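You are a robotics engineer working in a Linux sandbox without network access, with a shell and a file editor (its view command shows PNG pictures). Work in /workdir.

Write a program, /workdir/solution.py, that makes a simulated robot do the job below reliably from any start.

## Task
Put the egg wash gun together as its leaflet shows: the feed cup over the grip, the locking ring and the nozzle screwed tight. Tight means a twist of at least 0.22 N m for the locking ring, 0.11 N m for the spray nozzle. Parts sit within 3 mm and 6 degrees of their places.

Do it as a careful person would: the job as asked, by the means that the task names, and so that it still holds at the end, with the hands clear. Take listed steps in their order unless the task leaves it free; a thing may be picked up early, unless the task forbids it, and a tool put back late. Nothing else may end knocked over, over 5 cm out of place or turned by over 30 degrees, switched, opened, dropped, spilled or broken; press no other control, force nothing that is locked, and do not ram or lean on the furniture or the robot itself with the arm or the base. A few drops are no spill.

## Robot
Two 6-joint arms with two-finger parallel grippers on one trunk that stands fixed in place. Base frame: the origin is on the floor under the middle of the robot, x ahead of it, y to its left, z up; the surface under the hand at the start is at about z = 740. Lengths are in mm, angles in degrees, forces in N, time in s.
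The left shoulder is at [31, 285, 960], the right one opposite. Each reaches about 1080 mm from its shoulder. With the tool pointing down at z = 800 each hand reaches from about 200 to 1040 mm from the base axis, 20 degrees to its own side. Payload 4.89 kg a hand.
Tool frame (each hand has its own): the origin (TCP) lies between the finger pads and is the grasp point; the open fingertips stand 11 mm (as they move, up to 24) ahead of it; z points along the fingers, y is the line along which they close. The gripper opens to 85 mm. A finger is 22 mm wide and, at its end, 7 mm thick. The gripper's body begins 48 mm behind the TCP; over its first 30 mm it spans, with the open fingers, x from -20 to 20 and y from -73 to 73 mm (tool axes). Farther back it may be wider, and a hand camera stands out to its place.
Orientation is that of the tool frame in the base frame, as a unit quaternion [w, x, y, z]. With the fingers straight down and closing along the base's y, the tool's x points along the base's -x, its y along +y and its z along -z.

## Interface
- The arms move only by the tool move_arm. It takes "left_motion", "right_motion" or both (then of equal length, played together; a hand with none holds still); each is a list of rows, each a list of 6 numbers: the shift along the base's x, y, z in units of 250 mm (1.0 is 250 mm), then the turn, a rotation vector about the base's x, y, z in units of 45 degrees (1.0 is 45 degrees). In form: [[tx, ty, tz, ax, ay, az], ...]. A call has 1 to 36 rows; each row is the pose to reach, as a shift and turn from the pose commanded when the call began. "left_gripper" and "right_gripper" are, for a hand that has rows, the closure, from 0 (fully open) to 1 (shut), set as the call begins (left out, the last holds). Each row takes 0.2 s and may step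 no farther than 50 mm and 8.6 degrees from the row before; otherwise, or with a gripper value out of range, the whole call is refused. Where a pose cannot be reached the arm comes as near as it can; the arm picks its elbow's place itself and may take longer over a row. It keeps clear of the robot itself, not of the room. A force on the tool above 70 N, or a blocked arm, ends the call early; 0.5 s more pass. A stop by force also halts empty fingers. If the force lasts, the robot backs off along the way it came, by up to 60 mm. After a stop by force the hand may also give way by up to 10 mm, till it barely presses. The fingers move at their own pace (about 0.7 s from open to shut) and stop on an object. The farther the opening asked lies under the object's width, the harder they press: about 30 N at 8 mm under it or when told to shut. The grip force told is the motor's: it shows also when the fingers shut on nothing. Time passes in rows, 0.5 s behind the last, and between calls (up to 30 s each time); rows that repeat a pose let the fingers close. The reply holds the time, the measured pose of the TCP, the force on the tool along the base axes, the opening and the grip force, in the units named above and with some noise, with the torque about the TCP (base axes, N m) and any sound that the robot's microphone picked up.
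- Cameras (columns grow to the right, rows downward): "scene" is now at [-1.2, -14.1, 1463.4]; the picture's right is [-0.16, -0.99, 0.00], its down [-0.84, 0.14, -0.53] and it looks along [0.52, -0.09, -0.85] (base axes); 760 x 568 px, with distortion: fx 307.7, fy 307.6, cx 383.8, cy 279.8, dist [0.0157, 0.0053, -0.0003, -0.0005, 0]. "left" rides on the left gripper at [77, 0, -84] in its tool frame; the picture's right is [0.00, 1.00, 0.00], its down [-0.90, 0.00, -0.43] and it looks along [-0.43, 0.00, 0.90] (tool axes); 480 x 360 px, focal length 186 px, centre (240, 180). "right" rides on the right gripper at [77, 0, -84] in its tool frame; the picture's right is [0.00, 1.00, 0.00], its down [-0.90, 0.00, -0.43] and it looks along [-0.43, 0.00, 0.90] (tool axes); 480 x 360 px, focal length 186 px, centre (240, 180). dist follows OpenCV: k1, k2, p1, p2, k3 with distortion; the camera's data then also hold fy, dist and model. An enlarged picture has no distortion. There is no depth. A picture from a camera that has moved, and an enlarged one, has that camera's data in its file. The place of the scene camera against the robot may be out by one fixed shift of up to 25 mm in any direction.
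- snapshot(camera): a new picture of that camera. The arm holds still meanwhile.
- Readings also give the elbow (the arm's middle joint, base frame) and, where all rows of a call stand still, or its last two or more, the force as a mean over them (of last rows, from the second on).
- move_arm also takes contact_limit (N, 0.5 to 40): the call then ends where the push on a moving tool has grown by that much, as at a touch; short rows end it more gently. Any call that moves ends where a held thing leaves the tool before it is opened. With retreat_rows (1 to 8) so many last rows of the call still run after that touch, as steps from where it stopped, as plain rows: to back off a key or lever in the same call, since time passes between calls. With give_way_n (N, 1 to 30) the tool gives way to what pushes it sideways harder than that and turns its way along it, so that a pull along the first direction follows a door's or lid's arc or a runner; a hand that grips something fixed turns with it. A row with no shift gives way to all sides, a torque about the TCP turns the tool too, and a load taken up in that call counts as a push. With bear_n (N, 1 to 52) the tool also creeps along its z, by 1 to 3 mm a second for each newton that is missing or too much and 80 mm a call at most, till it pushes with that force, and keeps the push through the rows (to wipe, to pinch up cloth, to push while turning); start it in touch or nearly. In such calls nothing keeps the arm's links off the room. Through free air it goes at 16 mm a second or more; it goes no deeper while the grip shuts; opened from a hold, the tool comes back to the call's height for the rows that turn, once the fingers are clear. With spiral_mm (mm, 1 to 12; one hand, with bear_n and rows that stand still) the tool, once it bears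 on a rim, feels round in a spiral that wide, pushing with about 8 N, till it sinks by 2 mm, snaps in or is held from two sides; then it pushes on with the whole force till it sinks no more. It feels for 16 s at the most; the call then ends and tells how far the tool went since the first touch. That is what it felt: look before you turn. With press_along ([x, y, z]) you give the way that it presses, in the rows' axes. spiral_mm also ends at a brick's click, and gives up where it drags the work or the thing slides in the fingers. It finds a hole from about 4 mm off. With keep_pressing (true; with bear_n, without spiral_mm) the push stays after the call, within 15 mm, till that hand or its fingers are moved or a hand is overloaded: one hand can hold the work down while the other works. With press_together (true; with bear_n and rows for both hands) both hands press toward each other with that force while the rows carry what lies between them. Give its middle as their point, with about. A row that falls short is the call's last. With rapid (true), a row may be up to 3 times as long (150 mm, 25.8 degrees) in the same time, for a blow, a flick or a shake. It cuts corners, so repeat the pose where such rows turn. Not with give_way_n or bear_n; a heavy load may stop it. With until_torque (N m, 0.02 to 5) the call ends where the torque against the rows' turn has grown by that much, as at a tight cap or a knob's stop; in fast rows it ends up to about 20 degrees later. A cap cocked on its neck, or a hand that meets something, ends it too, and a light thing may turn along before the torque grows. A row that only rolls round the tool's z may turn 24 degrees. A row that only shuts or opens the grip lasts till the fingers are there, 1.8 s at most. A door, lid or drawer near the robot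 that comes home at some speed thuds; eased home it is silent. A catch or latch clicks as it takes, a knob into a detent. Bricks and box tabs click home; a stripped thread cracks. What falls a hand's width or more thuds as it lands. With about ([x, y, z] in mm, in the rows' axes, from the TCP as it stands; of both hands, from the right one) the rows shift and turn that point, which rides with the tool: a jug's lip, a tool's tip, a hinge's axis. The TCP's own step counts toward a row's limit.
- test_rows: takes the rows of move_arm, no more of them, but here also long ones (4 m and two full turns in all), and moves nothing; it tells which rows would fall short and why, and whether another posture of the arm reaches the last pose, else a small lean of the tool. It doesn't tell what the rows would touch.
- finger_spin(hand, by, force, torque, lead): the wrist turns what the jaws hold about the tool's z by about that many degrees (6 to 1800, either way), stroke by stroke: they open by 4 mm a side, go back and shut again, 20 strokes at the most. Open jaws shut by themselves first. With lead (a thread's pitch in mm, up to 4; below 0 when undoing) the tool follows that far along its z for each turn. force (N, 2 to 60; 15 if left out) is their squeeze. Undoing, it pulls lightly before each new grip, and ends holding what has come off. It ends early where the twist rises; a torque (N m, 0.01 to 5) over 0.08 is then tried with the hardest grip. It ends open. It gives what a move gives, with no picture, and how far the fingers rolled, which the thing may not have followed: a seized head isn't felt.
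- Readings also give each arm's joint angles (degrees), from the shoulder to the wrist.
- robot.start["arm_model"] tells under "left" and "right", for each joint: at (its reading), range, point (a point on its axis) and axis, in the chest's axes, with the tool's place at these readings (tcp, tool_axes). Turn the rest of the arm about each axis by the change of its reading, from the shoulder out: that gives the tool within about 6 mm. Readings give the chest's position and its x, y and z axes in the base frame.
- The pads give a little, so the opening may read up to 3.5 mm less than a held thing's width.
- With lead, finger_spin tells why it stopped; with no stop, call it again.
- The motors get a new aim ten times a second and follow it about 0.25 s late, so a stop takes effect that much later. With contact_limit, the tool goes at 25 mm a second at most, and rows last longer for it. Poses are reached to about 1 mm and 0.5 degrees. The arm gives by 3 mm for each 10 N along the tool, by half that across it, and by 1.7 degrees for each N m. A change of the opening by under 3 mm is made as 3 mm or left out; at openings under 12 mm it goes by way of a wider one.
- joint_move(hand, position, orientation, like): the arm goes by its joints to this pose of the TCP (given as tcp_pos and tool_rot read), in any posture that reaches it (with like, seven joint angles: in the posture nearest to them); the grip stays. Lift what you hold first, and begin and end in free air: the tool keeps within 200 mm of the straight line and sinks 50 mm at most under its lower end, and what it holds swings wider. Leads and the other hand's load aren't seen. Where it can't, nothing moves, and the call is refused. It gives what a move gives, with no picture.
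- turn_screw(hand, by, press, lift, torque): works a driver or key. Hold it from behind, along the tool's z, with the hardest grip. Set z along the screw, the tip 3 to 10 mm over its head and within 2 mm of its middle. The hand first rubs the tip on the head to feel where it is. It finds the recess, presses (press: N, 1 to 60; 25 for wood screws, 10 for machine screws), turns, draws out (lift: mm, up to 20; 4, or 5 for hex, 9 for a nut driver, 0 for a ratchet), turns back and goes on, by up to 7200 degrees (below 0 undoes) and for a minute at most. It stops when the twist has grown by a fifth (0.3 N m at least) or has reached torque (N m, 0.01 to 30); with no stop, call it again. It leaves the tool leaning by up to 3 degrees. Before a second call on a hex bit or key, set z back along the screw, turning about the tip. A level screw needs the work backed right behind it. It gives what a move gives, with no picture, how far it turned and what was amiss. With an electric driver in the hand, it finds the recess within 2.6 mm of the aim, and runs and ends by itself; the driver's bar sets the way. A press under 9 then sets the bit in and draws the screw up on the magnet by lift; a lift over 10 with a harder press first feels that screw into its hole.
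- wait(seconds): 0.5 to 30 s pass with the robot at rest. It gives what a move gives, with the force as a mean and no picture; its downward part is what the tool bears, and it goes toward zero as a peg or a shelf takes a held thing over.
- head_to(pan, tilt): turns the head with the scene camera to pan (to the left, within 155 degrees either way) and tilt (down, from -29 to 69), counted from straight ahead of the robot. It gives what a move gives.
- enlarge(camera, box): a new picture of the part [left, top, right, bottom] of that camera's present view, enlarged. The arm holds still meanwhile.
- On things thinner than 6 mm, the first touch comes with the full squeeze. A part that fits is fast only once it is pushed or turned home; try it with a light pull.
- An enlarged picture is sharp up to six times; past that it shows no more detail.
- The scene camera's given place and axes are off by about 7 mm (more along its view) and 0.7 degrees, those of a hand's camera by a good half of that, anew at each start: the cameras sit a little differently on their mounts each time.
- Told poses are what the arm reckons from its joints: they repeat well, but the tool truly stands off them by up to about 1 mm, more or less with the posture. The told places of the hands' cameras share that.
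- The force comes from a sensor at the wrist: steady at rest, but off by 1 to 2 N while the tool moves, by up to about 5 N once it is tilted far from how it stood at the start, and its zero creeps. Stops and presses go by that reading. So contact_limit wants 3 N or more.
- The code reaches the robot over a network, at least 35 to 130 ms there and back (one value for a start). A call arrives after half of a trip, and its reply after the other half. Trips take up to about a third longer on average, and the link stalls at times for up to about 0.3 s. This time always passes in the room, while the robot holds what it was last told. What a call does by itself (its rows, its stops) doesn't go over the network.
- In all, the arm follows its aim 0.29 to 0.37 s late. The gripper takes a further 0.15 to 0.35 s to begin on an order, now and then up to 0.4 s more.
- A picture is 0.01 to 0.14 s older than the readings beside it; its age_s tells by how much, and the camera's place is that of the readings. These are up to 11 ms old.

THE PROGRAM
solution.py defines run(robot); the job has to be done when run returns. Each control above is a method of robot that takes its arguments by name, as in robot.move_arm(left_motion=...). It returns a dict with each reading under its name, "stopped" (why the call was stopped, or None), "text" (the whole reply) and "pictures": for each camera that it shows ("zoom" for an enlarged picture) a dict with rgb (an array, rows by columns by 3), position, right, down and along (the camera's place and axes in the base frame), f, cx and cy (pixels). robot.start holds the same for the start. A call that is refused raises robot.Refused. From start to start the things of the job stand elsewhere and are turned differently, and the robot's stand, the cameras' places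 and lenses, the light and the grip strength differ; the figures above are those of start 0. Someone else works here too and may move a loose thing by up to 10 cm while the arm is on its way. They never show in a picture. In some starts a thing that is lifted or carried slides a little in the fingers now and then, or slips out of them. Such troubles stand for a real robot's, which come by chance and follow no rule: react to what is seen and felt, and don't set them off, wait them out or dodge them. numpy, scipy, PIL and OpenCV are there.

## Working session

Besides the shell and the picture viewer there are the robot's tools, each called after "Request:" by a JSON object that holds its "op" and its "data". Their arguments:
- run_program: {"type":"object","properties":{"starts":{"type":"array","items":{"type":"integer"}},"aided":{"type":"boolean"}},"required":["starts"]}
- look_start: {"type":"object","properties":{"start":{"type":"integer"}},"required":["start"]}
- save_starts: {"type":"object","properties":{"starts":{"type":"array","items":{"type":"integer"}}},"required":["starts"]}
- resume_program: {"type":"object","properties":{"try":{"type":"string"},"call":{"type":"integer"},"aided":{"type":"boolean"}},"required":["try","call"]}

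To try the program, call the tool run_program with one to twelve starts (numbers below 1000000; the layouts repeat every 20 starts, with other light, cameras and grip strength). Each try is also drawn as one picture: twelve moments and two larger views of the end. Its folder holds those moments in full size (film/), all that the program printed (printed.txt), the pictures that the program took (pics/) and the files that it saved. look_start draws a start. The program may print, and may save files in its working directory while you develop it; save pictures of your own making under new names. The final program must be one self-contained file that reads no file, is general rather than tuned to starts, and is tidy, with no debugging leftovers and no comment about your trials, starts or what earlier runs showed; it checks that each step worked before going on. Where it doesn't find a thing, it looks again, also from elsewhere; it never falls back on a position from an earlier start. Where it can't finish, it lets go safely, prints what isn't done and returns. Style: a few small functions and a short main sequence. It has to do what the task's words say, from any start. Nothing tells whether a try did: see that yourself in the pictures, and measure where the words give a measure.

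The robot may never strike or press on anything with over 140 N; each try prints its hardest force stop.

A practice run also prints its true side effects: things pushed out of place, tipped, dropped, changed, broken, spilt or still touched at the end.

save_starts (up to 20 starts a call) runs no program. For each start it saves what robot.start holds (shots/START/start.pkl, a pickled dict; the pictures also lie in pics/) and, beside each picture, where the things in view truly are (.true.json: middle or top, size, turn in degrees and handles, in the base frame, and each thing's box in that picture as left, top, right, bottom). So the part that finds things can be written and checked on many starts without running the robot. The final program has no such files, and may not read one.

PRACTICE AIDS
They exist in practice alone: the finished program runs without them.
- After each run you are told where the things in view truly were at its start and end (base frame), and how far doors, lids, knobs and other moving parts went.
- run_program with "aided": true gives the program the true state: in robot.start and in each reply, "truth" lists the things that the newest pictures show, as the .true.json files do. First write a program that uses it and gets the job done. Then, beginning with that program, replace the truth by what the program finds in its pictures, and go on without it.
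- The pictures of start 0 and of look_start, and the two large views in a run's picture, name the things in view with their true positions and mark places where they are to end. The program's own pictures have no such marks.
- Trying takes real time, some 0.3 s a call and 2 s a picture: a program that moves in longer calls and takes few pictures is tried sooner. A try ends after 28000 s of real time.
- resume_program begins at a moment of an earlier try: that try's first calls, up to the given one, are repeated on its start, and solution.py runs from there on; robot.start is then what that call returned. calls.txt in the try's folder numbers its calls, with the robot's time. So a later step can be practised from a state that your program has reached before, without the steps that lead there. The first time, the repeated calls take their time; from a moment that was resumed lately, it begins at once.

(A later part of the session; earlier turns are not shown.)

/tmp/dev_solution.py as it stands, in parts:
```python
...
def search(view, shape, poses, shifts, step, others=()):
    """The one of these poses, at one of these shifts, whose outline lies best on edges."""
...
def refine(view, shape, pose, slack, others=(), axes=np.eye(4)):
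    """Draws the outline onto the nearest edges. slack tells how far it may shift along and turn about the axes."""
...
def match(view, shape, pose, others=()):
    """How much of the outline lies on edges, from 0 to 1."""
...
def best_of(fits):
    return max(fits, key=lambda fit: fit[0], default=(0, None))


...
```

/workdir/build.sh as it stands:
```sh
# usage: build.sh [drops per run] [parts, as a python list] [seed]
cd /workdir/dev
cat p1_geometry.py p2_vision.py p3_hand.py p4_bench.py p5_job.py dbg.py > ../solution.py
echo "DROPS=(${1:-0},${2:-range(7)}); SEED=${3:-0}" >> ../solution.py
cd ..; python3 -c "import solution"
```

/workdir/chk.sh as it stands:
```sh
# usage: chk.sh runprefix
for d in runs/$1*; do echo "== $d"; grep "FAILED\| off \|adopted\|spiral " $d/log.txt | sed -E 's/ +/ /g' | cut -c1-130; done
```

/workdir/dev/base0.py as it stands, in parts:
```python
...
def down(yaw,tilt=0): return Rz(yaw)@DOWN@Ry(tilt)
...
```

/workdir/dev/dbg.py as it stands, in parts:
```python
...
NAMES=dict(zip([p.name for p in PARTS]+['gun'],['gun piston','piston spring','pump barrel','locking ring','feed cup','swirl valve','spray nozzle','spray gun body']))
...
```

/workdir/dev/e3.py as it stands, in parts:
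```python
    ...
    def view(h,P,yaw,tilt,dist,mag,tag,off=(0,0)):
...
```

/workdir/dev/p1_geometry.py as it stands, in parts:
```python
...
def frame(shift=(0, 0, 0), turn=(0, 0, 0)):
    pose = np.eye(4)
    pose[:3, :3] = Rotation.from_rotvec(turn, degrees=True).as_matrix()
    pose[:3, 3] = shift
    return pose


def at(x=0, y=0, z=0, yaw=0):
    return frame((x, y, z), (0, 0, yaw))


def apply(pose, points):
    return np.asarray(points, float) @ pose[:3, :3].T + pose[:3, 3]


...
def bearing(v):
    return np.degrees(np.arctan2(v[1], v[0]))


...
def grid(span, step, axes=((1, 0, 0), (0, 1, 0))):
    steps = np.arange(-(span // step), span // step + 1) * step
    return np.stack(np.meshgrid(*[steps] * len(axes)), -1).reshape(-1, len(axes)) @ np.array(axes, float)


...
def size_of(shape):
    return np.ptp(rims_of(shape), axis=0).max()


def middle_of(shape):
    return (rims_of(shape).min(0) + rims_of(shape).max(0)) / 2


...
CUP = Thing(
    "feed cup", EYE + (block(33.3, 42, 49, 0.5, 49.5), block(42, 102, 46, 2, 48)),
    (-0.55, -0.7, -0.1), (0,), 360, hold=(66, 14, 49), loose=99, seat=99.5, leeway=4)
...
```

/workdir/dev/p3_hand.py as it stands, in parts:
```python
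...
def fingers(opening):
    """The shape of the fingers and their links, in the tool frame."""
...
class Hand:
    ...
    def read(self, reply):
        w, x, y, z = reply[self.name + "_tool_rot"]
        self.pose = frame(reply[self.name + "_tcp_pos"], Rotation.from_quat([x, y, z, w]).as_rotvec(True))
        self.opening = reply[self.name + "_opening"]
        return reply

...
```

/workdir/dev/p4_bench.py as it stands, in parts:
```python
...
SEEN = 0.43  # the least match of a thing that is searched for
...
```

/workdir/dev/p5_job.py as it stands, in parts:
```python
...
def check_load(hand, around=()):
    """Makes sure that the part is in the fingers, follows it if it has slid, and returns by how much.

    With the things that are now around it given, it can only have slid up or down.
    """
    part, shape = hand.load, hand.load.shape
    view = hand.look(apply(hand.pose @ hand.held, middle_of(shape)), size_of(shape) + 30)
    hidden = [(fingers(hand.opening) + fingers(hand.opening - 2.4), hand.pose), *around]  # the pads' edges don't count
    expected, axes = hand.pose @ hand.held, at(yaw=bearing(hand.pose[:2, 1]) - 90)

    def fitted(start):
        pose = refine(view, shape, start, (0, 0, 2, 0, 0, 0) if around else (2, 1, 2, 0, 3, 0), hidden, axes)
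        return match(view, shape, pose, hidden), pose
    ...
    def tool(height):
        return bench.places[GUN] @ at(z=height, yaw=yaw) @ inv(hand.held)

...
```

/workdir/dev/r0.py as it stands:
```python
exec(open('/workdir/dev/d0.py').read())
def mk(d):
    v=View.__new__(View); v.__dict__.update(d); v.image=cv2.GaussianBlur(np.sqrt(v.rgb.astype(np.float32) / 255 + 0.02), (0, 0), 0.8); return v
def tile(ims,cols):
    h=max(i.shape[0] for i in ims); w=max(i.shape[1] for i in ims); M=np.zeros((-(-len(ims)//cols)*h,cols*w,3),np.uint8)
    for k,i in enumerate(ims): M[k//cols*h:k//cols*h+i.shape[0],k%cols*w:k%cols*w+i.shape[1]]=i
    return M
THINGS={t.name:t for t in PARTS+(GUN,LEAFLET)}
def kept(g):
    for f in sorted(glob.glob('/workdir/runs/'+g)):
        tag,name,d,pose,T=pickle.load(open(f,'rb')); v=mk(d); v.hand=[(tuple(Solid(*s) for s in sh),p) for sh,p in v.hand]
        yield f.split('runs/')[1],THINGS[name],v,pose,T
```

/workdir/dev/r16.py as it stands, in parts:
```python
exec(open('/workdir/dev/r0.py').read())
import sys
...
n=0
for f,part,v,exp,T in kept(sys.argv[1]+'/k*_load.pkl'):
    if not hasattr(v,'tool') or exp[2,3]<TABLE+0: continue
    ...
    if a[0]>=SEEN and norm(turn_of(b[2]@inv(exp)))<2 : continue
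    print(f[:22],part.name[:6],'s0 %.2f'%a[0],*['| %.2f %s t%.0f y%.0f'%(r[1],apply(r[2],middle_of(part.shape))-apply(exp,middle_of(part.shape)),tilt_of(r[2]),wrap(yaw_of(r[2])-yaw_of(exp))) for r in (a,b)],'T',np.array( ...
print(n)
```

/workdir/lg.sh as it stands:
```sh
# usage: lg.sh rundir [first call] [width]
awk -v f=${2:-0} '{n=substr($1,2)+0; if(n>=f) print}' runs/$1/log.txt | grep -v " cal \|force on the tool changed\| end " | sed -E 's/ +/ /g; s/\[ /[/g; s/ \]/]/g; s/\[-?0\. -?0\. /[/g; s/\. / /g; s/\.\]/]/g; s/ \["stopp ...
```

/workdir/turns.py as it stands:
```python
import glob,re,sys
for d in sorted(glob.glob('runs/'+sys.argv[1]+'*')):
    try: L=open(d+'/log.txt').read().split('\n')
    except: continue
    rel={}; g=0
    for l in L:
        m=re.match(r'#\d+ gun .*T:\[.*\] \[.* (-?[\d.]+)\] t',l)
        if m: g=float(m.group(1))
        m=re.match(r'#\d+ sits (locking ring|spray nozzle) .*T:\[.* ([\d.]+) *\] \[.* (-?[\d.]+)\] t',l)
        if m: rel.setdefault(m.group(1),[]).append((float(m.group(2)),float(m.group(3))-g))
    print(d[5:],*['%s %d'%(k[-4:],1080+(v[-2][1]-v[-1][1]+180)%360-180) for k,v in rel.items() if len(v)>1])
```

Request:
{"op": "resume_program", "data": {"try": "047_start127", "call": 238, "aided": true}}

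```text
start 127: the program ran to its end; ended at 715 s after 20 calls; force stops 0; side effects: none; picture: runs/056_start127/film.png
truly, at the start (base frame, mm): spray gun body middle [563.0, -122.0, 786.0], turned -103.0 degrees; gun piston middle [572.0, 136.0, 766.0], turned 24.0 degrees; piston spring middle [658.0, 134.0, 750.0], turned -137.0 degrees; pump barrel middle [369.0, -10.0, 776.0], turned 123.0 degrees; feed cup middle [406.0, -219.0, 765.0], turned 72.0 degrees; swirl valve middle [456.0, -55.0, 748.0], turned 98.0 degrees; locking ring middle [411.0, 92.0, 751.0], turned 36.0 degrees; spray nozzle middle [505.0, 97.0, 754.0], turned 61.0 degrees; leaflet middle [797.0, 11.0, 873.0], turned -92.0 degrees
truly, at the end (base frame, mm): spray gun body middle [551.0, -121.0, 786.0], turned -115.0 degrees; pump barrel middle [576.0, -66.0, 853.0], turned 125.0 degrees; feed cup middle [557.0, -107.0, 863.0], turned -115.0 degrees; swirl valve middle [456.0, -55.0, 748.0], turned 98.0 degrees; locking ring middle [576.0, -66.0, 830.0], turned 14.0 degrees; spray nozzle middle [505.0, 97.0, 754.0], turned 61.0 degrees; leaflet middle [797.0, 11.0, 873.0], turned -92.0 degrees
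True
True
```

```bash
cd /workdir; d=$(ls runs | tail -1); sh lg.sh $d 0 270 | head -30; for s in 132 136; do echo $s; grep "finger_spin\|gun 0" runs/053_start$s/log.txt | sed -E 's/ +/ /g; s/the twist at the wrist rose to the torque asked for/TQ/g' | cut -c1-110 | grep -B1 -A1 finger_spin ; done
```

```text
#0 todo {}
#7 move_arm stopped in row 3 (right hand): it sank and bears again, or is held from two sides; the commanded pose is now the measured one ['the right tool went since the first touch: [0.5, -1.9, -17.7]', 'stopped in row 3 (right hand): it sank and bears again, or is hel
#7 pressed 29.6 [0.8 -2.2 -18.2] T:[576.8 -64.4 840] [-115] t0
#11 gun 0.46 [576.2 -64.0] [-114.8] T:[576.3 -65.6] [-115] t0
#11 sits feed cup 0.56 0.99 [576.4 -64.2 840.4] [-115.9] T:[576.8 -65.4 835] [-115] t3
#16 move_arm stopped in row 3 (right hand): it sank and bears again, or is held from two sides; the commanded pose is now the measured one ['the right tool went since the first touch: [-0.7, -1.8, -1.5]', 'stopped in row 3 (right hand): it sank and bears again, or is he
#16 pressed 30.0 [-0.39 -2.0 -1.9] T:[575.8 -66.4 840] [-115] t0
#20 gun 0.48 [575.9 -65.4] [-115.8] T:[576.3 -66.6] [-115] t0
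#20 sits feed cup 0.57 0.73 [575.8 -65.4 840.2] [-116.0] T:[575.8 -66.4 835] [-115] t3
132
#211 gun 0.56 [573.27 -76.54 740. ] [ -0. -0. -105.04] T:[572.53 -77.04 740. ] [ -0. -0. -105.] t0
#216 finger_spin None ['fingers rolled: 870.0', 'strokes: 6']
#217 finger_spin TQ ['fingers rolled: 204.0', 'strokes: 4', 'stopped: TQ']
#218 finger_spin None ['fingers rolled: 12.0', 'strokes: 2']
#222 gun 0.35 [573.31 -76.48 740. ] [ -0. -0. -105.71] T:[573.41 -76.85 740. ] [ -0. -0. -125.] t0
--
#309 gun 0.52 [572.62 -75.09 740. ] [ -0. -0. -124.55] T:[572.55 -75.26 740. ] [ -0. -0. -124.] t0
#313 finger_spin None ['fingers rolled: 900.0', 'strokes: 7']
#314 finger_spin TQ ['fingers rolled: 152.0', 'strokes: 4', 'stopped: TQ']
#315 finger_spin TQ ['fingers rolled: 0.0', 'strokes: 2', 'stopped: TQ']
#318 gun 0.52 [572.56 -75.15 740. ] [ -0. -0. -124.7] T:[572.55 -75.26 740. ] [ -0. -0. -124.] t0
136
#204 gun 0.56 [431.04 94. 740. ] [ -0. -0. -177.95] T:[430.96 94.09 740. ] [ -0. -0. -178.] t0
#209 finger_spin None ['fingers rolled: 900.0', 'strokes: 7']
#210 finger_spin TQ ['fingers rolled: 169.0', 'strokes: 4', 'stopped: TQ']
#211 finger_spin TQ ['fingers rolled: 0.0', 'strokes: 2', 'stopped: TQ']
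#215 gun 0.48 [429.14 95.56 740. ] [ 0. 0. 179.13] T:[429.42 95.65 740. ] [ 0. 0. 172.] t0
--
#377 gun 0.55 [428.76 96.67 740. ] [ 0. 0. 166.33] T:[428.68 96.46 740. ] [ 0. 0. 164.] t0
#381 finger_spin None ['fingers rolled: 900.0', 'strokes: 7']
#382 finger_spin TQ ['fingers rolled: 170.0', 'strokes: 4', 'stopped: TQ']
#383 finger_spin None ['fingers rolled: 12.0', 'strokes: 1']
#386 gun 0.55 [428.7 96.76 740. ] [ 0. 0. 162.59] T:[428.68 96.46 740. ] [ 0. 0. 164.] t0
```

```bash
cd /workdir; cat > dev/r17.py <<'E'
exec(open('/workdir/dev/r0.py').read())
import sys
def check(view,part,expected,span):
    shape=part.shape; tool=view.tool
    op=2*abs(view.hand[0][0][0].y)-7
    hidden=[(fingers(op)+fingers(op-2.4),tool)]
    axes=at(yaw=bearing(tool[:2,1])-90)
    def fitted(start):
        pose=refine(view,shape,start,(2,1,2,0,3,0),hidden,axes)
        return match(view,shape,pose,hidden),pose
    score,pose=fitted(expected); s0=score
    if score<SEEN:
        slid=fitted(search(view,shape,[expected],span(axes),1,hidden))
        score,pose=slid if slid[0]>score+0.15 else (score,pose)
    return s0,score,pose
def fitted_many(view,part,expected):
    shape=part.shape; tool=view.tool
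    op=2*abs(view.hand[0][0][0].y)-7
    hidden=[(fingers(op)+fingers(op-2.4),tool)]
    axes=at(yaw=bearing(tool[:2,1])-90)
    def fitted(start):
        pose=refine(view,shape,start,(2,1,2,0,3,0),hidden,axes)
        return match(view,shape,pose,hidden),pose
    score,pose=fitted(expected); s0=score
    if score<SEEN:
        slid=best_of([fitted(search(view,shape,[expected],grid(14,1,axes[:3,(0,2)].T),1,hidden))]+[fitted(at(z=-dz)@expected) for dz in range(-4,int(size_of(shape)/4),4)])
        score,pose=slid if slid[0]>score+0.15 else (score,pose)
    return s0,score,pose
n=0
for f,part,v,exp,T in kept(sys.argv[1]+'/k*_load.pkl'):
    if not hasattr(v,'tool') or f[:3] in ('049','050','051','052') or part is CUP and f[:3]=='053': continue
    n+=1
    a=check(v,part,exp,lambda ax:grid(14,1,ax[:3,(0,2)].T))
    if a[0]>=SEEN: continue
    b=check(v,part,exp,lambda ax:grid(max(14,size_of(part.shape)//4),1,ax[:3,(0,2)].T))
    c=fitted_many(v,part,exp)
    t=T[NAMES[part.name]]
    print(f[:17],part.name[:6],'%.2f'%a[0],*['| %.2f %s'%(r[1],(apply(r[2],middle_of(part.shape))-apply(exp,middle_of(part.shape))).round(0)) for r in (a,b,c)],'T',(np.array(t['centre'])-apply(exp,middle_of(part.shape))).round(0),t['tilt'])
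print(n)
E
sh build.sh; python3 dev/r17.py '0[45][35679]*' | sed -E 's/ +/ /g; s/\. / /g; s/\.\]/]/g'
```

```text
045_start113/k130 piston 0.23 | 0.23 [1 0 0] | 0.23 [1 0 0] | 0.23 [1 0 0] T [ 1 -0 0] 0
045_start113/k531 swirl 0.34 | 0.34 [0 0 0] | 0.34 [0 0 0] | 0.34 [0 0 0] T [1 0 1] 0
045_start114/k260 piston 0.35 | 0.35 [-0 0 1] | 0.35 [-0 0 1] | 0.35 [-0 0 1] T [-0 -0 0] 1
045_start114/k264 piston 0.33 | 0.59 [-8 -8 -6] | 0.59 [-8 -8 -6] | 0.59 [-8 -8 -6] T [-0 -0 -1] 1
045_start114/k427 feed c 0.29 | 0.57 [ 1 1 -11] | 0.57 [ 1 1 -11] | 0.57 [ 1 1 -11] T [ 0 1 -11] 3
045_start116/k463 feed c 0.39 | 0.62 [ 1 1 -7] | 0.62 [ 1 1 -7] | 0.62 [ 0 1 -8] T [-1 1 -7] 1
045_start118/k131 piston 0.39 | 0.65 [-0 0 -5] | 0.65 [-0 0 -5] | 0.65 [-0 0 -5] T [-1 0 -5] 0
045_start118/k443 pump b 0.25 | 0.25 [ 0 0 -1] | 0.25 [ 0 0 -1] | 0.25 [ 0 0 -1] T [ -5 2 -13] 101
045_start118/k511 pump b 0.42 | 0.42 [-0 -0 -1] | 0.42 [-0 -0 -1] | 0.42 [-0 -0 -1] T [-1 -0 -4] 94
045_start118/k638 lockin 0.32 | 0.66 [ 1 -0 2] | 0.66 [ 1 -0 2] | 0.66 [ 1 -0 2] T [ 0 -1 2] 0
046_start121/k314 spray 0.13 | 0.71 [ 1 1 -2] | 0.71 [ 1 1 -2] | 0.71 [ 1 1 -2] T [-0 -0 -2] 0
047_start122/k244 feed c 0.34 | 0.59 [ 0 1 -10] | 0.59 [ 0 1 -10] | 0.59 [ 0 1 -10] T [ -0 -0 -10] 2
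047_start122/k363 swirl 0.39 | 0.81 [-2 -1 -0] | 0.81 [-2 -1 -0] | 0.81 [-2 -1 -0] T [ 1 0 -1] 0
047_start123/k256 lockin 0.41 | 0.64 [-0 0 2] | 0.64 [-0 0 2] | 0.64 [-0 0 2] T [1 0 2] 0
047_start123/k337 spray 0.25 | 0.47 [-7 0 -1] | 0.47 [-7 0 -1] | 0.47 [-7 0 -1] T [ 0 -0 -1] 1
047_start123/k341 spray 0.38 | 0.70 [ 8 1 -1] | 0.70 [ 8 1 -1] | 0.70 [ 8 1 -1] T [ 8 -0 -0] 4
047_start124/k234 feed c 0.37 | 0.56 [ 0 -1 -10] | 0.56 [ 0 -1 -10] | 0.56 [ 0 -1 -10] T [ -0 1 -11] 3
047_start129/k192 lockin 0.25 | 0.57 [-2 -2 7] | 0.57 [-2 -2 7] | 0.67 [ 0 -1 5] T [ 0 -0 5] 0
053_start131/k115 piston 0.21 | 0.70 [ 0 -0 -12] | 0.70 [ 0 -0 -12] | 0.70 [ 0 0 -12] T [ 0 1 -11] 1
053_start131/k190 pump b 0.35 | 0.60 [ 0 0 -5] | 0.60 [ 0 0 -5] | 0.60 [ 0 0 -5] T [ 0 1 -4] 0
053_start131/k194 pump b 0.39 | 0.58 [ 0 -0 2] | 0.58 [ 0 -0 2] | 0.58 [ 0 -0 2] T [-0 0 3] 2
053_start131/k197 pump b 0.33 | 0.57 [-1 0 6] | 0.57 [-1 0 6] | 0.57 [-1 0 6] T [-1 1 6] 0
053_start134/k275 spray 0.20 | 0.67 [ 3 0 -12] | 0.67 [ 3 0 -12] | 0.67 [ 3 0 -12] T [ 2 0 -13] 90
053_start135/k319 spray 0.36 | 0.54 [ 3 5 16] | 0.54 [ 3 5 16] | 0.64 [ 0 -1 2] T [1 0 1] 0
053_start136/k372 spray 0.18 | 0.18 [0 0 0] | 0.18 [0 0 0] | 0.18 [0 0 0] T [-1 0 1] 1
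055_start131/k019 feed c 0.29 | 0.45 [ 0 -0 -15] | 0.57 [ 0 -0 -24] | 0.59 [ 0 -0 -24] T [ -1 1 -23] 3
055_start131/k023 feed c 0.41 | 0.41 [ 0 -0 1] | 0.41 [ 0 -0 1] | 0.41 [ 0 -0 1] T [ 1 0 -6] 3
374
```

```bash
cd /workdir; python3 - <<'E'
s=open('dev/r17.py').read()
s=s.replace("[fitted(search(view,shape,[expected],grid(14,1,axes[:3,(0,2)].T),1,hidden))]+[fitted(at(z=-dz)@expected) for dz in range(-4,int(size_of(shape)/4),4)]","[fitted(at(z=-dz)@expected) for dz in np.arange(-8,12+size_of(shape)/7,2)]")
s=s.replace("    b=check(v,part,exp,lambda ax:grid(max(14,size_of(part.shape)//4),1,ax[:3,(0,2)].T))\n    c=fitted_many(v,part,exp)","    t0=time.time(); c=fitted_many(v,part,exp); t0=time.time()-t0").replace("for r in (a,b,c)]","for r in (a,c)],'%.1fs'%t0")
open('dev/r17.py','w').write(s)
E
python3 dev/r17.py '0[345][35679]*' | sed -E 's/ +/ /g; s/\. / /g; s/\.\]/]/g'
```

```text
035_start22/k233_ feed c 0.30 | 0.57 [ 1 0 -11] | 0.57 [ 1 0 -11] 3.1s T [ -1 1 -11] 0
035_start22/k299_ spray 0.26 | 0.56 [ 2 -1 -10] | 0.55 [ 1 -0 -10] 1.9s T [ 3 -2 -11] 90
035_start23/k136_ piston 0.40 | 0.40 [-0 0 0] | 0.40 [-0 0 0] 0.8s T [1 2 1] 1
035_start23/k158_ spring 0.42 | 0.42 [ 1 0 -1] | 0.42 [ 1 0 -1] 0.6s T [1 1 0] 0
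035_start23/k171_ pump b 0.42 | 0.42 [ 1 1 -0] | 0.42 [ 1 1 -0] 2.4s T [2 2 1] 0
035_start24/k126_ piston 0.42 | 0.42 [-0 0 -1] | 0.42 [-0 0 -1] 0.8s T [-0 1 -0] 0
035_start25/k132_ piston 0.36 | 0.36 [-0 -0 -0] | 0.36 [-0 -0 -0] 0.8s T [-1 0 -2] 0
035_start25/k137_ piston 0.09 | 0.69 [-13 4 -13] | 0.09 [0 0 0] 0.9s T [-13 4 -13] 1
035_start25/k146_ piston 0.09 | 0.53 [-12 3 -12] | 0.09 [-0 0 0] 0.9s T [-14 4 -12] 1
035_start25/k151_ piston 0.10 | 0.66 [-13 5 -11] | 0.10 [ 0 -0 0] 0.8s T [-14 5 -11] 1
035_start25/k160_ piston 0.07 | 0.62 [-13 6 -10] | 0.07 [-0 0 -0] 0.9s T [-13 5 -11] 1
035_start25/k193_ piston 0.38 | 0.38 [1 0 0] | 0.38 [1 0 0] 0.8s T [0 1 1] 1
035_start25/k270_ spring 0.43 | 0.43 [ 0 -0 0] | 0.43 [ 0 -0 0] 0.6s T [-0 2 -0] 0
035_start26/k128_ piston 0.41 | 0.41 [-0 -0 -1] | 0.41 [-0 -0 -1] 0.8s T [-2 -1 1] 0
035_start26/k133_ piston 0.10 | 0.65 [-11 -8 -13] | 0.10 [-0 -0 -0] 0.8s T [-12 -8 -13] 1
035_start26/k142_ piston 0.28 | 0.58 [-13 -8 15] | 0.28 [0 0 0] 0.9s T [-14 -8 15] 1
035_start26/k147_ piston 0.27 | 0.60 [-13 -7 15] | 0.48 [ -0 -0 -12] 0.8s T [-14 -7 14] 0
035_start26/k151_ piston 0.38 | 0.38 [ 0 -0 -0] | 0.38 [ 0 -0 -0] 0.9s T [-12 -7 24] 0
035_start61/k129_ piston 0.37 | 0.37 [-0 -0 -0] | 0.37 [-0 -0 -0] 0.8s T [-2 -0 1] 1
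035_start61/k154_ spring 0.42 | 0.42 [ 0 -0 0] | 0.42 [ 0 -0 0] 0.7s T [-1 -0 -1] 0
035_start61/k174_ pump b 0.39 | 0.64 [-0 0 -4] | 0.64 [-0 0 -4] 2.7s T [-0 -0 -4] 0
035_start61/k276_ lockin 0.42 | 0.42 [-1 -0 1] | 0.42 [-1 -0 1] 2.2s T [-1 0 0] 0
037_start23/k162_ pump b 0.36 | 0.55 [0 1 0] | 0.55 [0 1 0] 2.1s T [ 1 3 -0] 0
037_start23/k167_ pump b 0.39 | 0.60 [ 2 1 -0] | 0.59 [1 1 0] 1.4s T [3 1 0] 0
037_start23/k171_ pump b 0.42 | 0.60 [ 2 1 -0] | 0.60 [1 1 0] 2.1s T [ 2 2 -0] 0
037_start23/k240_ feed c 0.38 | 0.56 [ 1 -0 -6] | 0.57 [ 1 -0 -6] 2.3s T [-0 2 -6] 1
037_start23/k262_ swirl 0.29 | 0.73 [ 2 0 -1] | 0.73 [ 1 0 -0] 0.7s T [ 2 1 -0] 0
037_start23/k266_ swirl 0.30 | 0.65 [ 2 0 -0] | 0.66 [1 0 0] 0.7s T [1 1 1] 0
037_start24/k210_ lockin 0.28 | 0.66 [-0 0 6] | 0.66 [-0 0 6] 2.2s T [-1 0 6] 0
037_start24/k297_ feed c 0.35 | 0.60 [ 0 0 -10] | 0.60 [ 0 0 -11] 1.8s T [ 0 3 -10] 1
039_start100/k170 pump b 0.39 | 0.55 [1 0 2] | 0.55 [1 0 2] 2.9s T [2 1 2] 1
039_start110/k165 pump b 0.42 | 0.42 [ 1 -1 -2] | 0.42 [ 1 -1 -2] 2.6s T [-1 -0 -1] 0
039_start110/k369 swirl 0.21 | 0.62 [ 1 -0 -4] | 0.61 [ 1 -0 -3] 0.6s T [-1 0 -2] 0
039_start110/k374 swirl 0.33 | 0.66 [ 1 -0 -3] | 0.66 [ 1 -0 -3] 0.6s T [-1 0 -2] 0
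039_start110/k419 spray 0.34 | 0.62 [-1 -2 0] | 0.61 [-1 -1 -0] 1.6s T [-1 -0 -0] 90
039_start111/k414 spray 0.16 | 0.53 [-6 2 -2] | 0.58 [ 1 -0 -3] 1.4s T [-1 1 -4] 2
039_start111/k418 spray 0.38 | 0.67 [ 5 -2 -1] | 0.38 [ 3 -1 -0] 1.4s T [ 5 -2 -2] 2
045_start113/k130 piston 0.23 | 0.23 [1 0 0] | 0.23 [1 0 0] 0.8s T [ 1 -0 0] 0
045_start113/k531 swirl 0.34 | 0.34 [0 0 0] | 0.34 [0 0 0] 0.8s T [1 0 1] 0
045_start114/k260 piston 0.35 | 0.35 [-0 0 1] | 0.35 [-0 0 1] 0.9s T [-0 -0 0] 1
045_start114/k264 piston 0.33 | 0.59 [-8 -8 -6] | 0.33 [0 0 0] 0.8s T [-0 -0 -1] 1
045_start114/k427 feed c 0.29 | 0.57 [ 1 1 -11] | 0.57 [ 1 1 -11] 1.9s T [ 0 1 -11] 3
045_start116/k463 feed c 0.39 | 0.62 [ 1 1 -7] | 0.62 [ 0 1 -8] 2.3s T [-1 1 -7] 1
045_start118/k131 piston 0.39 | 0.65 [-0 0 -5] | 0.65 [-0 0 -5] 0.9s T [-1 0 -5] 0
045_start118/k443 pump b 0.25 | 0.25 [ 0 0 -1] | 0.25 [ 0 0 -1] 1.9s T [ -5 2 -13] 101
045_start118/k511 pump b 0.42 | 0.42 [-0 -0 -1] | 0.42 [-0 -0 -1] 3.1s T [-1 -0 -4] 94
045_start118/k638 lockin 0.32 | 0.66 [ 1 -0 2] | 0.66 [ 1 -0 2] 2.5s T [ 0 -1 2] 0
046_start121/k314 spray 0.13 | 0.71 [ 1 1 -2] | 0.71 [ 1 1 -2] 1.7s T [-0 -0 -2] 0
047_start122/k244 feed c 0.34 | 0.59 [ 0 1 -10] | 0.59 [ 0 1 -10] 2.2s T [ -0 -0 -10] 2
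047_start122/k363 swirl 0.39 | 0.81 [-2 -1 -0] | 0.82 [-1 -1 0] 0.7s T [ 1 0 -1] 0
047_start123/k256 lockin 0.41 | 0.64 [-0 0 2] | 0.64 [-0 0 2] 2.6s T [1 0 2] 0
047_start123/k337 spray 0.25 | 0.47 [-7 0 -1] | 0.73 [ 0 1 -2] 1.5s T [ 0 -0 -1] 1
047_start123/k341 spray 0.38 | 0.70 [ 8 1 -1] | 0.38 [-0 0 0] 1.4s T [ 8 -0 -0] 4
047_start124/k234 feed c 0.37 | 0.56 [ 0 -1 -10] | 0.56 [ 0 -1 -12] 2.2s T [ -0 1 -11] 3
047_start129/k192 lockin 0.25 | 0.57 [-2 -2 7] | 0.67 [ 0 -1 5] 2.6s T [ 0 -0 5] 0
053_start131/k115 piston 0.21 | 0.70 [ 0 -0 -12] | 0.70 [ 0 0 -12] 0.5s T [ 0 1 -11] 1
053_start131/k190 pump b 0.35 | 0.60 [ 0 0 -5] | 0.60 [ 0 0 -5] 1.7s T [ 0 1 -4] 0
053_start131/k194 pump b 0.39 | 0.58 [ 0 -0 2] | 0.58 [ 0 -0 2] 2.4s T [-0 0 3] 2
053_start131/k197 pump b 0.33 | 0.57 [-1 0 6] | 0.57 [-1 0 6] 1.6s T [-1 1 6] 0
053_start134/k275 spray 0.20 | 0.67 [ 3 0 -12] | 0.69 [ 2 0 -13] 1.9s T [ 2 0 -13] 90
053_start135/k319 spray 0.36 | 0.54 [ 3 5 16] | 0.65 [ 1 -0 4] 1.2s T [1 0 1] 0
053_start136/k372 spray 0.18 | 0.18 [0 0 0] | 0.18 [0 0 0] 1.8s T [-1 0 1] 1
055_start131/k019 feed c 0.29 | 0.45 [ 0 -0 -15] | 0.59 [ 0 -0 -24] 2.3s T [ -1 1 -23] 3
055_start131/k023 feed c 0.41 | 0.41 [ 0 -0 1] | 0.41 [ 0 -0 1] 2.2s T [ 1 0 -6] 3
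633
```

```bash
cd /workdir; sh lg.sh 035_start25 125 170 | head -9; sh lg.sh 053_start134 268 170 | head -9;  sh lg.sh 035_start22 292 170 | head -5
```

```text
#126 gun 0.62 [649.6 25.6] [-50.6] T:[649.4 25.9] [-50] t0
#128 load piston 0.70 8.0 [-0.79 0.17 -0.03] x0.7 t-0.5 exp [649.8 25.5 867.7] [-0.07 0.27 39.4] T:[649 25 867] [-141] t0
#132 load piston 0.51 8.0 [12.8 -4.5 12.5] x18.4 t0.7 exp [650.0 25.6 807.3] [-0.09 -0.04 39.5] T:[649 26 806] [-141] t0
#132 adopted
#135 gun 0.58 [649.7 25.6] [-50.6] T:[649.4 25.9] [-50] t0
#137 load piston 0.53 8.0 [0.4 -0.13 -0.56] x0.0 t0.1 exp [650.1 25.8 868.1] [0.15 0.01 42.3] T:[637 30 854] [-138] t1
#139 off left [636.7 29.6 888.3] [27.7 176.6 -0.18] [636.3 29.7 881.6] [27.6 176.7 -0.3] roll 5.2 4
#141 move_arm None ['the left tool went since the first touch: [2.5, -2.0, -0.1]']
#141 spiral 37.3 [0.9, 3.7, 8.6] [652.5 23.4 843.5] [-0.04 -0.47 41.9] T:[639 28 832] [-138] t1
#270 hover spray nozzle 0.65 [564.3 3.4 753.8] [121.6 11.3 -121.6] T:[564.6 3.7 754] [120.9 12.7 -120.9] t90
#273 gripped 27.9 32.7 [0.66 -0.25 0.94]
#275 load spray nozzle 0.67 20.7 [2.7 0.34 -11.7] x8.0 t1.0 exp [563.9 3.0 766.9] [121.8 11.3 -121.3] T:[552.0 -17.5 754] [-78.7 62.6 78.7] t90
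#278 FAILED the spray nozzle slipped in the fingers
#283 confirm gun 0.50 [453.4 -4.8] [169.2] T:[453.9 -5.4] [169] t0
#295 guess 90 -169 0.48 0.67 0.54
#295 guess 90 -169 0.48 0.68 0.54
#295 guess 90 -169 0.48 0.67 0.54
#295 guess 90 97 0.28 0.47 0.33
#294 hover spray nozzle 0.57 [689.8 174.6 753.8] [-115.9 21.3 115.9] T:[689.9 173.8 754] [-116.4 20.5 116.4] t90
#297 gripped 28.1 18.1 [0.01 -0.12 -0.32]
#299 load spray nozzle 0.46 27.8 [1.6 -0.77 -9.8] x8.4 t-2.3 exp [690.0 174.8 766.4] [-115.6 21.2 115.9] T:[681.8 196.0 756] [83.0 59.2 -83.0] t90
#299 adopted
#302 FAILED the spray nozzle did not come up with the fingers
```

```bash
cd /workdir; python3 - <<'E'
def sub(f,a,b):
    s=open(f).read(); assert s.count(a)==1,(f,a,s.count(a)); open(f,'w').write(s.replace(a,b))
sub('dev/p5_job.py','''    def fitted(start):
        pose = refine(view, shape, start, (0, 0, 2, 0, 0, 0) if around else (2, 1, 2, 0, 3, 0), hidden, axes)
        return match(view, shape, pose, hidden), pose

    score, pose = fitted(expected)
    if score < SEEN:
        slid = fitted(search(view, shape, [expected], grid(14, 1, axes[:3, (2,) if around else (0, 2)].T), 1, hidden))
''','''    def fitted(shift):
        slack = (0, 0, 2, 0, 0, 0) if around else (2, 1, 2, 0, 3, 0)
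        pose = refine(view, shape, frame(shift) @ expected, slack, hidden, axes)
        return match(view, shape, pose, hidden), pose

    score, pose = fitted((0, 0, 0))
    if score < SEEN:
        slid = best_of(map(fitted, grid(10 + size_of(shape) / 7, 2, [(0, 0, 1)])))
''')
sub('dev/p5_job.py','''    With the things that are now around it given, it can only have slid up or down.
''','''    After a touch, the things around it are given: they may hide it, and only its height is measured.
''')
E
sh build.sh
```

```text
(no output)
```

Request:
{"op": "run_program", "data": {"starts": [140,141,142,143,144,145,146,147,148,149], "aided": true}}

```text
start 140: the program ran to its end; ended at 1045 s after 312 calls; force stops 0; side effects: none; picture: runs/057_start140/film.png
truly, at the start (base frame, mm): spray gun body middle [525.0, -2.0, 786.0], turned -35.0 degrees; gun piston middle [365.0, 196.0, 766.0], turned -56.0 degrees; piston spring middle [545.0, -281.0, 750.0], turned -166.0 degrees; pump barrel middle [380.0, -41.0, 776.0], turned -70.0 degrees; feed cup middle [302.0, -53.0, 765.0], turned 84.0 degrees; swirl valve middle [409.0, 223.0, 748.0], turned 9.0 degrees; locking ring middle [484.0, -166.0, 751.0], turned -179.0 degrees; spray nozzle middle [392.0, 114.0, 754.0], turned -101.0 degrees; cube tin middle [715.0, -610.0, 767.0], turned -90.0 degrees; cube tin middle [615.0, -610.0, 767.0], turned -90.0 degrees; cube tin middle [715.0, -702.0, 767.0], turned -90.0 degrees; cube tin middle [615.0, -702.0, 767.0], turned -90.0 degrees; leaflet middle [801.0, -113.0, 873.0], turned -82.0 degrees
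truly, at the end (base frame, mm): spray gun body middle [529.0, 8.0, 786.0], turned -30.0 degrees; gun piston middle [477.0, 38.0, 832.0], turned -89.0 degrees; piston spring middle [477.0, 38.0, 821.0], turned -122.0 degrees; pump barrel middle [477.0, 38.0, 853.0], turned -30.0 degrees; feed cup middle [516.0, 16.0, 863.0], turned -30.0 degrees; swirl valve middle [477.0, 37.0, 893.0], turned 1.0 degrees; locking ring middle [477.0, 38.0, 830.0], turned -161.0 degrees; spray nozzle middle [477.0, 38.0, 896.0], turned 138.0 degrees; cube tin middle [615.0, -610.0, 767.0], turned -90.0 degrees; cube tin middle [615.0, -702.0, 767.0], turned -90.0 degrees

start 141: the program ran to its end; ended at 985 s after 297 calls; force stops 0; side effects: none; picture: runs/057_start141/film.png
truly, at the start (base frame, mm): spray gun body middle [521.0, -51.0, 786.0], turned 10.0 degrees; gun piston middle [354.0, 16.0, 766.0], turned -113.0 degrees; piston spring middle [613.0, 77.0, 750.0], turned 24.0 degrees; pump barrel middle [564.0, 165.0, 776.0], turned 26.0 degrees; feed cup middle [429.0, -250.0, 765.0], turned 10.0 degrees; swirl valve middle [378.0, 216.0, 748.0], turned -27.0 degrees; locking ring middle [413.0, 108.0, 751.0], turned -115.0 degrees; spray nozzle middle [533.0, 104.0, 754.0], turned 22.0 degrees; cube tin middle [615.0, -510.0, 767.0], turned -90.0 degrees; cube tin middle [715.0, -510.0, 767.0], turned -90.0 degrees; cube tin middle [615.0, -602.0, 767.0], turned -90.0 degrees; leaflet middle [788.0, -9.0, 873.0], turned -86.0 degrees; cube tin middle [715.0, -602.0, 767.0], turned -90.0 degrees
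truly, at the end (base frame, mm): spray gun body middle [522.0, -59.0, 786.0], turned -1.0 degrees; gun piston middle [462.0, -58.0, 832.0], turned -115.0 degrees; piston spring middle [462.0, -57.0, 821.0], turned 20.0 degrees; pump barrel middle [462.0, -58.0, 853.0], turned -61.0 degrees; feed cup middle [507.0, -59.0, 863.0], turned -1.0 degrees; swirl valve middle [462.0, -58.0, 893.0], turned -44.0 degrees; locking ring middle [462.0, -58.0, 830.0], turned -140.0 degrees; spray nozzle middle [462.0, -58.0, 896.0], turned 150.0 degrees; cube tin middle [615.0, -602.0, 767.0], turned -90.0 degrees

start 142: the program ran to its end; ended at 6685 s after 1425 calls; force stops 0; side effects: gun nozzle on the floor; picture: runs/057_start142/film.png
truly, at the start (base frame, mm): spray gun body middle [620.0, -38.0, 786.0], turned -61.0 degrees; gun piston middle [725.0, -99.0, 766.0], turned -100.0 degrees; piston spring middle [493.0, -165.0, 750.0], turned -62.0 degrees; pump barrel middle [582.0, 146.0, 776.0], turned 70.0 degrees; feed cup middle [684.0, -242.0, 765.0], turned 96.0 degrees; swirl valve middle [541.0, -181.0, 748.0], turned -82.0 degrees; locking ring middle [472.0, -58.0, 751.0], turned -146.0 degrees; spray nozzle middle [673.0, 180.0, 754.0], turned 160.0 degrees; cube tin middle [715.0, -610.0, 767.0], turned -90.0 degrees; cube tin middle [815.0, -610.0, 767.0], turned -90.0 degrees; cube tin middle [715.0, -702.0, 767.0], turned -90.0 degrees; cube tin middle [815.0, -702.0, 767.0], turned -90.0 degrees; leaflet middle [888.0, 3.0, 873.0], turned -96.0 degrees
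truly, at the end (base frame, mm): spray gun body middle [620.0, -38.0, 786.0], turned -61.0 degrees; gun piston middle [591.0, 15.0, 832.0], turned -87.0 degrees; piston spring middle [590.0, 14.0, 821.0], turned -43.0 degrees; pump barrel middle [663.0, 165.0, 754.0], turned 98.0 degrees; feed cup middle [684.0, -242.0, 765.0], turned 96.0 degrees; swirl valve middle [541.0, -181.0, 748.0], turned -82.0 degrees; locking ring middle [472.0, -58.0, 751.0], turned -146.0 degrees; spray nozzle middle [862.0, 296.0, 14.0], turned -167.0 degrees
Not done (the pump barrel was not found): pump barrel, locking ring, feed cup, swirl valve, spray nozzle

start 143: the program ran to its end; ended at 1008 s after 294 calls; force stops 0; side effects: none; picture: runs/057_start143/film.png
truly, at the start (base frame, mm): spray gun body middle [577.0, -196.0, 786.0], turned 152.0 degrees; gun piston middle [606.0, 102.0, 766.0], turned 6.0 degrees; piston spring middle [625.0, 167.0, 750.0], turned -180.0 degrees; pump barrel middle [640.0, -19.0, 776.0], turned -37.0 degrees; feed cup middle [398.0, -183.0, 765.0], turned -63.0 degrees; swirl valve middle [571.0, 134.0, 748.0], turned -91.0 degrees; locking ring middle [501.0, 24.0, 751.0], turned -29.0 degrees; spray nozzle middle [381.0, -334.0, 754.0], turned 85.0 degrees; cube tin middle [665.0, -610.0, 767.0], turned -90.0 degrees; leaflet middle [823.0, -156.0, 873.0], turned -84.0 degrees; cube tin middle [765.0, -610.0, 767.0], turned -90.0 degrees
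truly, at the end (base frame, mm): spray gun body middle [578.0, -195.0, 786.0], turned 148.0 degrees; gun piston middle [629.0, -227.0, 832.0], turned 33.0 degrees; piston spring middle [628.0, -227.0, 821.0], turned 137.0 degrees; pump barrel middle [629.0, -227.0, 853.0], turned -91.0 degrees; feed cup middle [591.0, -203.0, 863.0], turned 148.0 degrees; locking ring middle [628.0, -227.0, 830.0], turned -72.0 degrees; spray nozzle middle [629.0, -227.0, 896.0], turned 179.0 degrees

start 144: the program ran to its end; ended at 1001 s after 305 calls; force stops 0; side effects: none; picture: runs/057_start144/film.png
truly, at the start (base frame, mm): spray gun body middle [509.0, 61.0, 786.0], turned 86.0 degrees; gun piston middle [436.0, 22.0, 766.0], turned -30.0 degrees; piston spring middle [442.0, -44.0, 750.0], turned -173.0 degrees; pump barrel middle [395.0, 152.0, 776.0], turned -59.0 degrees; feed cup middle [463.0, -160.0, 765.0], turned -7.0 degrees; swirl valve middle [304.0, 50.0, 748.0], turned -100.0 degrees; locking ring middle [586.0, 257.0, 751.0], turned -31.0 degrees; spray nozzle middle [609.0, 174.0, 754.0], turned 17.0 degrees; leaflet middle [791.0, 23.0, 873.0], turned -96.0 degrees; cube tin middle [615.0, -510.0, 767.0], turned -90.0 degrees; cube tin middle [715.0, -510.0, 767.0], turned -90.0 degrees
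truly, at the end (base frame, mm): spray gun body middle [496.0, 63.0, 786.0], turned 94.0 degrees; gun piston middle [501.0, 3.0, 832.0], turned -39.0 degrees; piston spring middle [501.0, 2.0, 821.0], turned -171.0 degrees; pump barrel middle [501.0, 3.0, 853.0], turned -26.0 degrees; feed cup middle [498.0, 47.0, 863.0], turned 94.0 degrees; locking ring middle [500.0, 3.0, 830.0], turned -42.0 degrees; spray nozzle middle [501.0, 3.0, 896.0], turned 130.0 degrees; cube tin middle [615.0, -602.0, 767.0], turned -90.0 degrees

start 145: the program ran to its end; ended at 1033 s after 309 calls; force stops 0; side effects: none; picture: runs/057_start145/film.png
truly, at the start (base frame, mm): spray gun body middle [688.0, -20.0, 786.0], turned -50.0 degrees; gun piston middle [537.0, -19.0, 766.0], turned 180.0 degrees; piston spring middle [432.0, -16.0, 750.0], turned 115.0 degrees; pump barrel middle [515.0, 34.0, 776.0], turned -179.0 degrees; feed cup middle [592.0, -148.0, 765.0], turned 22.0 degrees; swirl valve middle [458.0, 275.0, 748.0], turned 127.0 degrees; locking ring middle [415.0, 100.0, 751.0], turned 104.0 degrees; spray nozzle middle [475.0, 235.0, 754.0], turned 51.0 degrees; leaflet middle [713.0, 263.0, 873.0], turned -39.0 degrees; cube tin middle [1043.0, -244.0, 767.0], turned -45.0 degrees
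truly, at the end (base frame, mm): spray gun body middle [690.0, -10.0, 786.0], turned -46.0 degrees; gun piston middle [648.0, 34.0, 832.0], turned -136.0 degrees; piston spring middle [649.0, 34.0, 821.0], turned 107.0 degrees; pump barrel middle [649.0, 34.0, 853.0], turned -166.0 degrees; feed cup middle [679.0, 2.0, 863.0], turned -46.0 degrees; swirl valve middle [648.0, 34.0, 893.0], turned 161.0 degrees; locking ring middle [648.0, 34.0, 830.0], turned 102.0 degrees; spray nozzle middle [649.0, 34.0, 896.0], turned 168.0 degrees

start 146: the program ran to its end; ended at 1020 s after 307 calls; force stops 0; side effects: none; picture: runs/057_start146/film.png
truly, at the start (base frame, mm): spray gun body middle [421.0, 9.0, 786.0], turned 121.0 degrees; gun piston middle [269.0, -67.0, 766.0], turned 163.0 degrees; piston spring middle [304.0, 9.0, 750.0], turned -32.0 degrees; pump barrel middle [478.0, 222.0, 776.0], turned -142.0 degrees; feed cup middle [405.0, -314.0, 765.0], turned 82.0 degrees; swirl valve middle [312.0, 157.0, 748.0], turned 94.0 degrees; locking ring middle [549.0, 112.0, 751.0], turned -104.0 degrees; spray nozzle middle [513.0, -222.0, 754.0], turned -123.0 degrees; leaflet middle [750.0, 8.0, 873.0], turned -103.0 degrees
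truly, at the end (base frame, mm): spray gun body middle [410.0, -1.0, 786.0], turned 133.0 degrees; pump barrel middle [451.0, -45.0, 853.0], turned -167.0 degrees; feed cup middle [421.0, -12.0, 863.0], turned 133.0 degrees; locking ring middle [451.0, -45.0, 830.0], turned -129.0 degrees; spray nozzle middle [451.0, -45.0, 896.0], turned -37.0 degrees; cube tin middle [565.0, -652.0, 767.0], turned -90.0 degrees; cube tin middle [565.0, -560.0, 767.0], turned -90.0 degrees; frozen plain dough roll middle [545.0, -775.0, 764.0], turned -90.0 degrees

start 147: the program ran to its end; ended at 1034 s after 308 calls; force stops 0; side effects: none; picture: runs/057_start147/film.png
truly, at the start (base frame, mm): spray gun body middle [563.0, -122.0, 786.0], turned -103.0 degrees; gun piston middle [572.0, 136.0, 766.0], turned 24.0 degrees; piston spring middle [658.0, 134.0, 750.0], turned -137.0 degrees; pump barrel middle [369.0, -10.0, 776.0], turned 123.0 degrees; feed cup middle [406.0, -219.0, 765.0], turned 72.0 degrees; swirl valve middle [456.0, -55.0, 748.0], turned 98.0 degrees; locking ring middle [411.0, 92.0, 751.0], turned 36.0 degrees; spray nozzle middle [505.0, 97.0, 754.0], turned 61.0 degrees; leaflet middle [797.0, 11.0, 873.0], turned -92.0 degrees
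truly, at the end (base frame, mm): spray gun body middle [556.0, -120.0, 786.0], turned -110.0 degrees; gun piston middle [577.0, -63.0, 832.0], turned 7.0 degrees; piston spring middle [577.0, -64.0, 821.0], turned -151.0 degrees; pump barrel middle [577.0, -64.0, 853.0], turned 130.0 degrees; feed cup middle [561.0, -106.0, 863.0], turned -110.0 degrees; swirl valve middle [577.0, -64.0, 893.0], turned 107.0 degrees; locking ring middle [577.0, -64.0, 830.0], turned 23.0 degrees; spray nozzle middle [577.0, -64.0, 896.0], turned -143.0 degrees; cube tin middle [615.0, -610.0, 767.0], turned -90.0 degrees; cube tin middle [615.0, -702.0, 767.0], turned -90.0 degrees

start 148: the program ran to its end; ended at 1011 s after 307 calls; force stops 0; side effects: none; picture: runs/057_start148/film.png
truly, at the start (base frame, mm): spray gun body middle [576.0, -19.0, 786.0], turned 59.0 degrees; gun piston middle [402.0, 96.0, 766.0], turned 16.0 degrees; piston spring middle [448.0, 102.0, 750.0], turned -178.0 degrees; pump barrel middle [455.0, 157.0, 776.0], turned 168.0 degrees; feed cup middle [410.0, -107.0, 765.0], turned -28.0 degrees; swirl valve middle [476.0, -186.0, 748.0], turned -169.0 degrees; locking ring middle [695.0, 248.0, 751.0], turned -74.0 degrees; spray nozzle middle [607.0, 139.0, 754.0], turned -176.0 degrees; leaflet middle [810.0, -81.0, 873.0], turned -102.0 degrees
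truly, at the end (base frame, mm): spray gun body middle [577.0, -22.0, 786.0], turned 52.0 degrees; gun piston middle [540.0, -69.0, 832.0], turned -22.0 degrees; piston spring middle [540.0, -68.0, 821.0], turned 132.0 degrees; pump barrel middle [540.0, -69.0, 853.0], turned 172.0 degrees; feed cup middle [567.0, -34.0, 863.0], turned 52.0 degrees; swirl valve middle [540.0, -69.0, 893.0], turned -166.0 degrees; locking ring middle [540.0, -69.0, 830.0], turned -130.0 degrees; spray nozzle middle [540.0, -69.0, 896.0], turned 35.0 degrees

start 149: the program ran to its end; ended at 1164 s after 338 calls; force stops 0; side effects: none; picture: runs/057_start149/film.png
truly, at the start (base frame, mm): spray gun body middle [549.0, 19.0, 786.0], turned -97.0 degrees; gun piston middle [361.0, 158.0, 766.0], turned 119.0 degrees; piston spring middle [461.0, 64.0, 750.0], turned -14.0 degrees; pump barrel middle [369.0, 104.0, 776.0], turned 99.0 degrees; feed cup middle [390.0, -250.0, 765.0], turned 13.0 degrees; swirl valve middle [446.0, 6.0, 748.0], turned 42.0 degrees; locking ring middle [412.0, -115.0, 751.0], turned 75.0 degrees; spray nozzle middle [544.0, 171.0, 754.0], turned -142.0 degrees; cube tin middle [715.0, -610.0, 767.0], turned -90.0 degrees; cube tin middle [615.0, -610.0, 767.0], turned -90.0 degrees; leaflet middle [795.0, -49.0, 873.0], turned -103.0 degrees
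truly, at the end (base frame, mm): spray gun body middle [552.0, 17.0, 786.0], turned -95.0 degrees; gun piston middle [556.0, 77.0, 832.0], turned 171.0 degrees; piston spring middle [555.0, 76.0, 821.0], turned -21.0 degrees; pump barrel middle [556.0, 76.0, 853.0], turned 146.0 degrees; feed cup middle [553.0, 32.0, 863.0], turned -94.0 degrees; swirl valve middle [556.0, 76.0, 893.0], turned 20.0 degrees; locking ring middle [556.0, 76.0, 830.0], turned 70.0 degrees; spray nozzle middle [556.0, 76.0, 896.0], turned 136.0 degrees; cube tin middle [615.0, -610.0, 767.0], turned -90.0 degrees; cube tin middle [615.0, -702.0, 767.0], turned -90.0 degrees
```

```bash
cd /workdir; p=$(ls runs | tail -1 | cut -c1-3); sh chk.sh $p | grep -v " off \|spiral" | cut -c1-100; python3 turns.py $p; grep -h "pressed" runs/$p*/log.txt | sed -E 's/ +/ /g' | cut -c1-45
```

```text
== runs/057_start140
#213 FAILED the feed cup was no longer there
== runs/057_start141
== runs/057_start142
#156 adopted
#176 FAILED stopped in row 7 (left hand): the held thing left the tool; the commanded pose is now th
#315 FAILED the pump barrel was not found
#451 FAILED the pump barrel was not found
#591 FAILED the pump barrel was not found
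#729 FAILED the pump barrel was not found
#869 FAILED the pump barrel was not found
#1005 FAILED the pump barrel was not found
#1145 FAILED the pump barrel was not found
#1282 FAILED the pump barrel was not found
#1422 FAILED the pump barrel was not found
== runs/057_start143
#223 adopted
== runs/057_start144
== runs/057_start145
== runs/057_start146
#146 adopted
#288 adopted
== runs/057_start147
#290 adopted
== runs/057_start148
#235 adopted
== runs/057_start149
#158 adopted
#320 adopted
057_start140 ring 1092 zzle 1080
057_start141 ring 1089 zzle 1080
057_start142
057_start143 ring 1092 zzle 1080
057_start144 ring 1095 zzle 1080
057_start145 ring 1095 zzle 1079
057_start146 ring 1094 zzle 1079
057_start147 ring 1090 zzle 1081
057_start148 ring 1098 zzle 1068
057_start149 ring 1097 zzle 1074
#253 pressed 30.10 [ 2.7 -1.02 -3.56] T:[478.
#237 pressed 30.10 [ 0.42 2.53 -3.26] T:[462.
#234 pressed 29.90 [-3.61 -1.11 -7.66] T:[ 62
#244 pressed 30.10 [-3.36 0.89 -1.56] T:[501.
#246 pressed 29.90 [ 0.29 -2.32 -2.56] T:[648
#244 pressed 30.00 [ 0.02 -2.71 -0.86] T:[450
#251 pressed 29.60 [ -0.08 0.69 -12.06] T:[57
#245 pressed 29.90 [-1.05 1.72 -6.06] T:[542.
#250 pressed 29.90 [ 0.39 -0.12 -0.16] T:[556
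```

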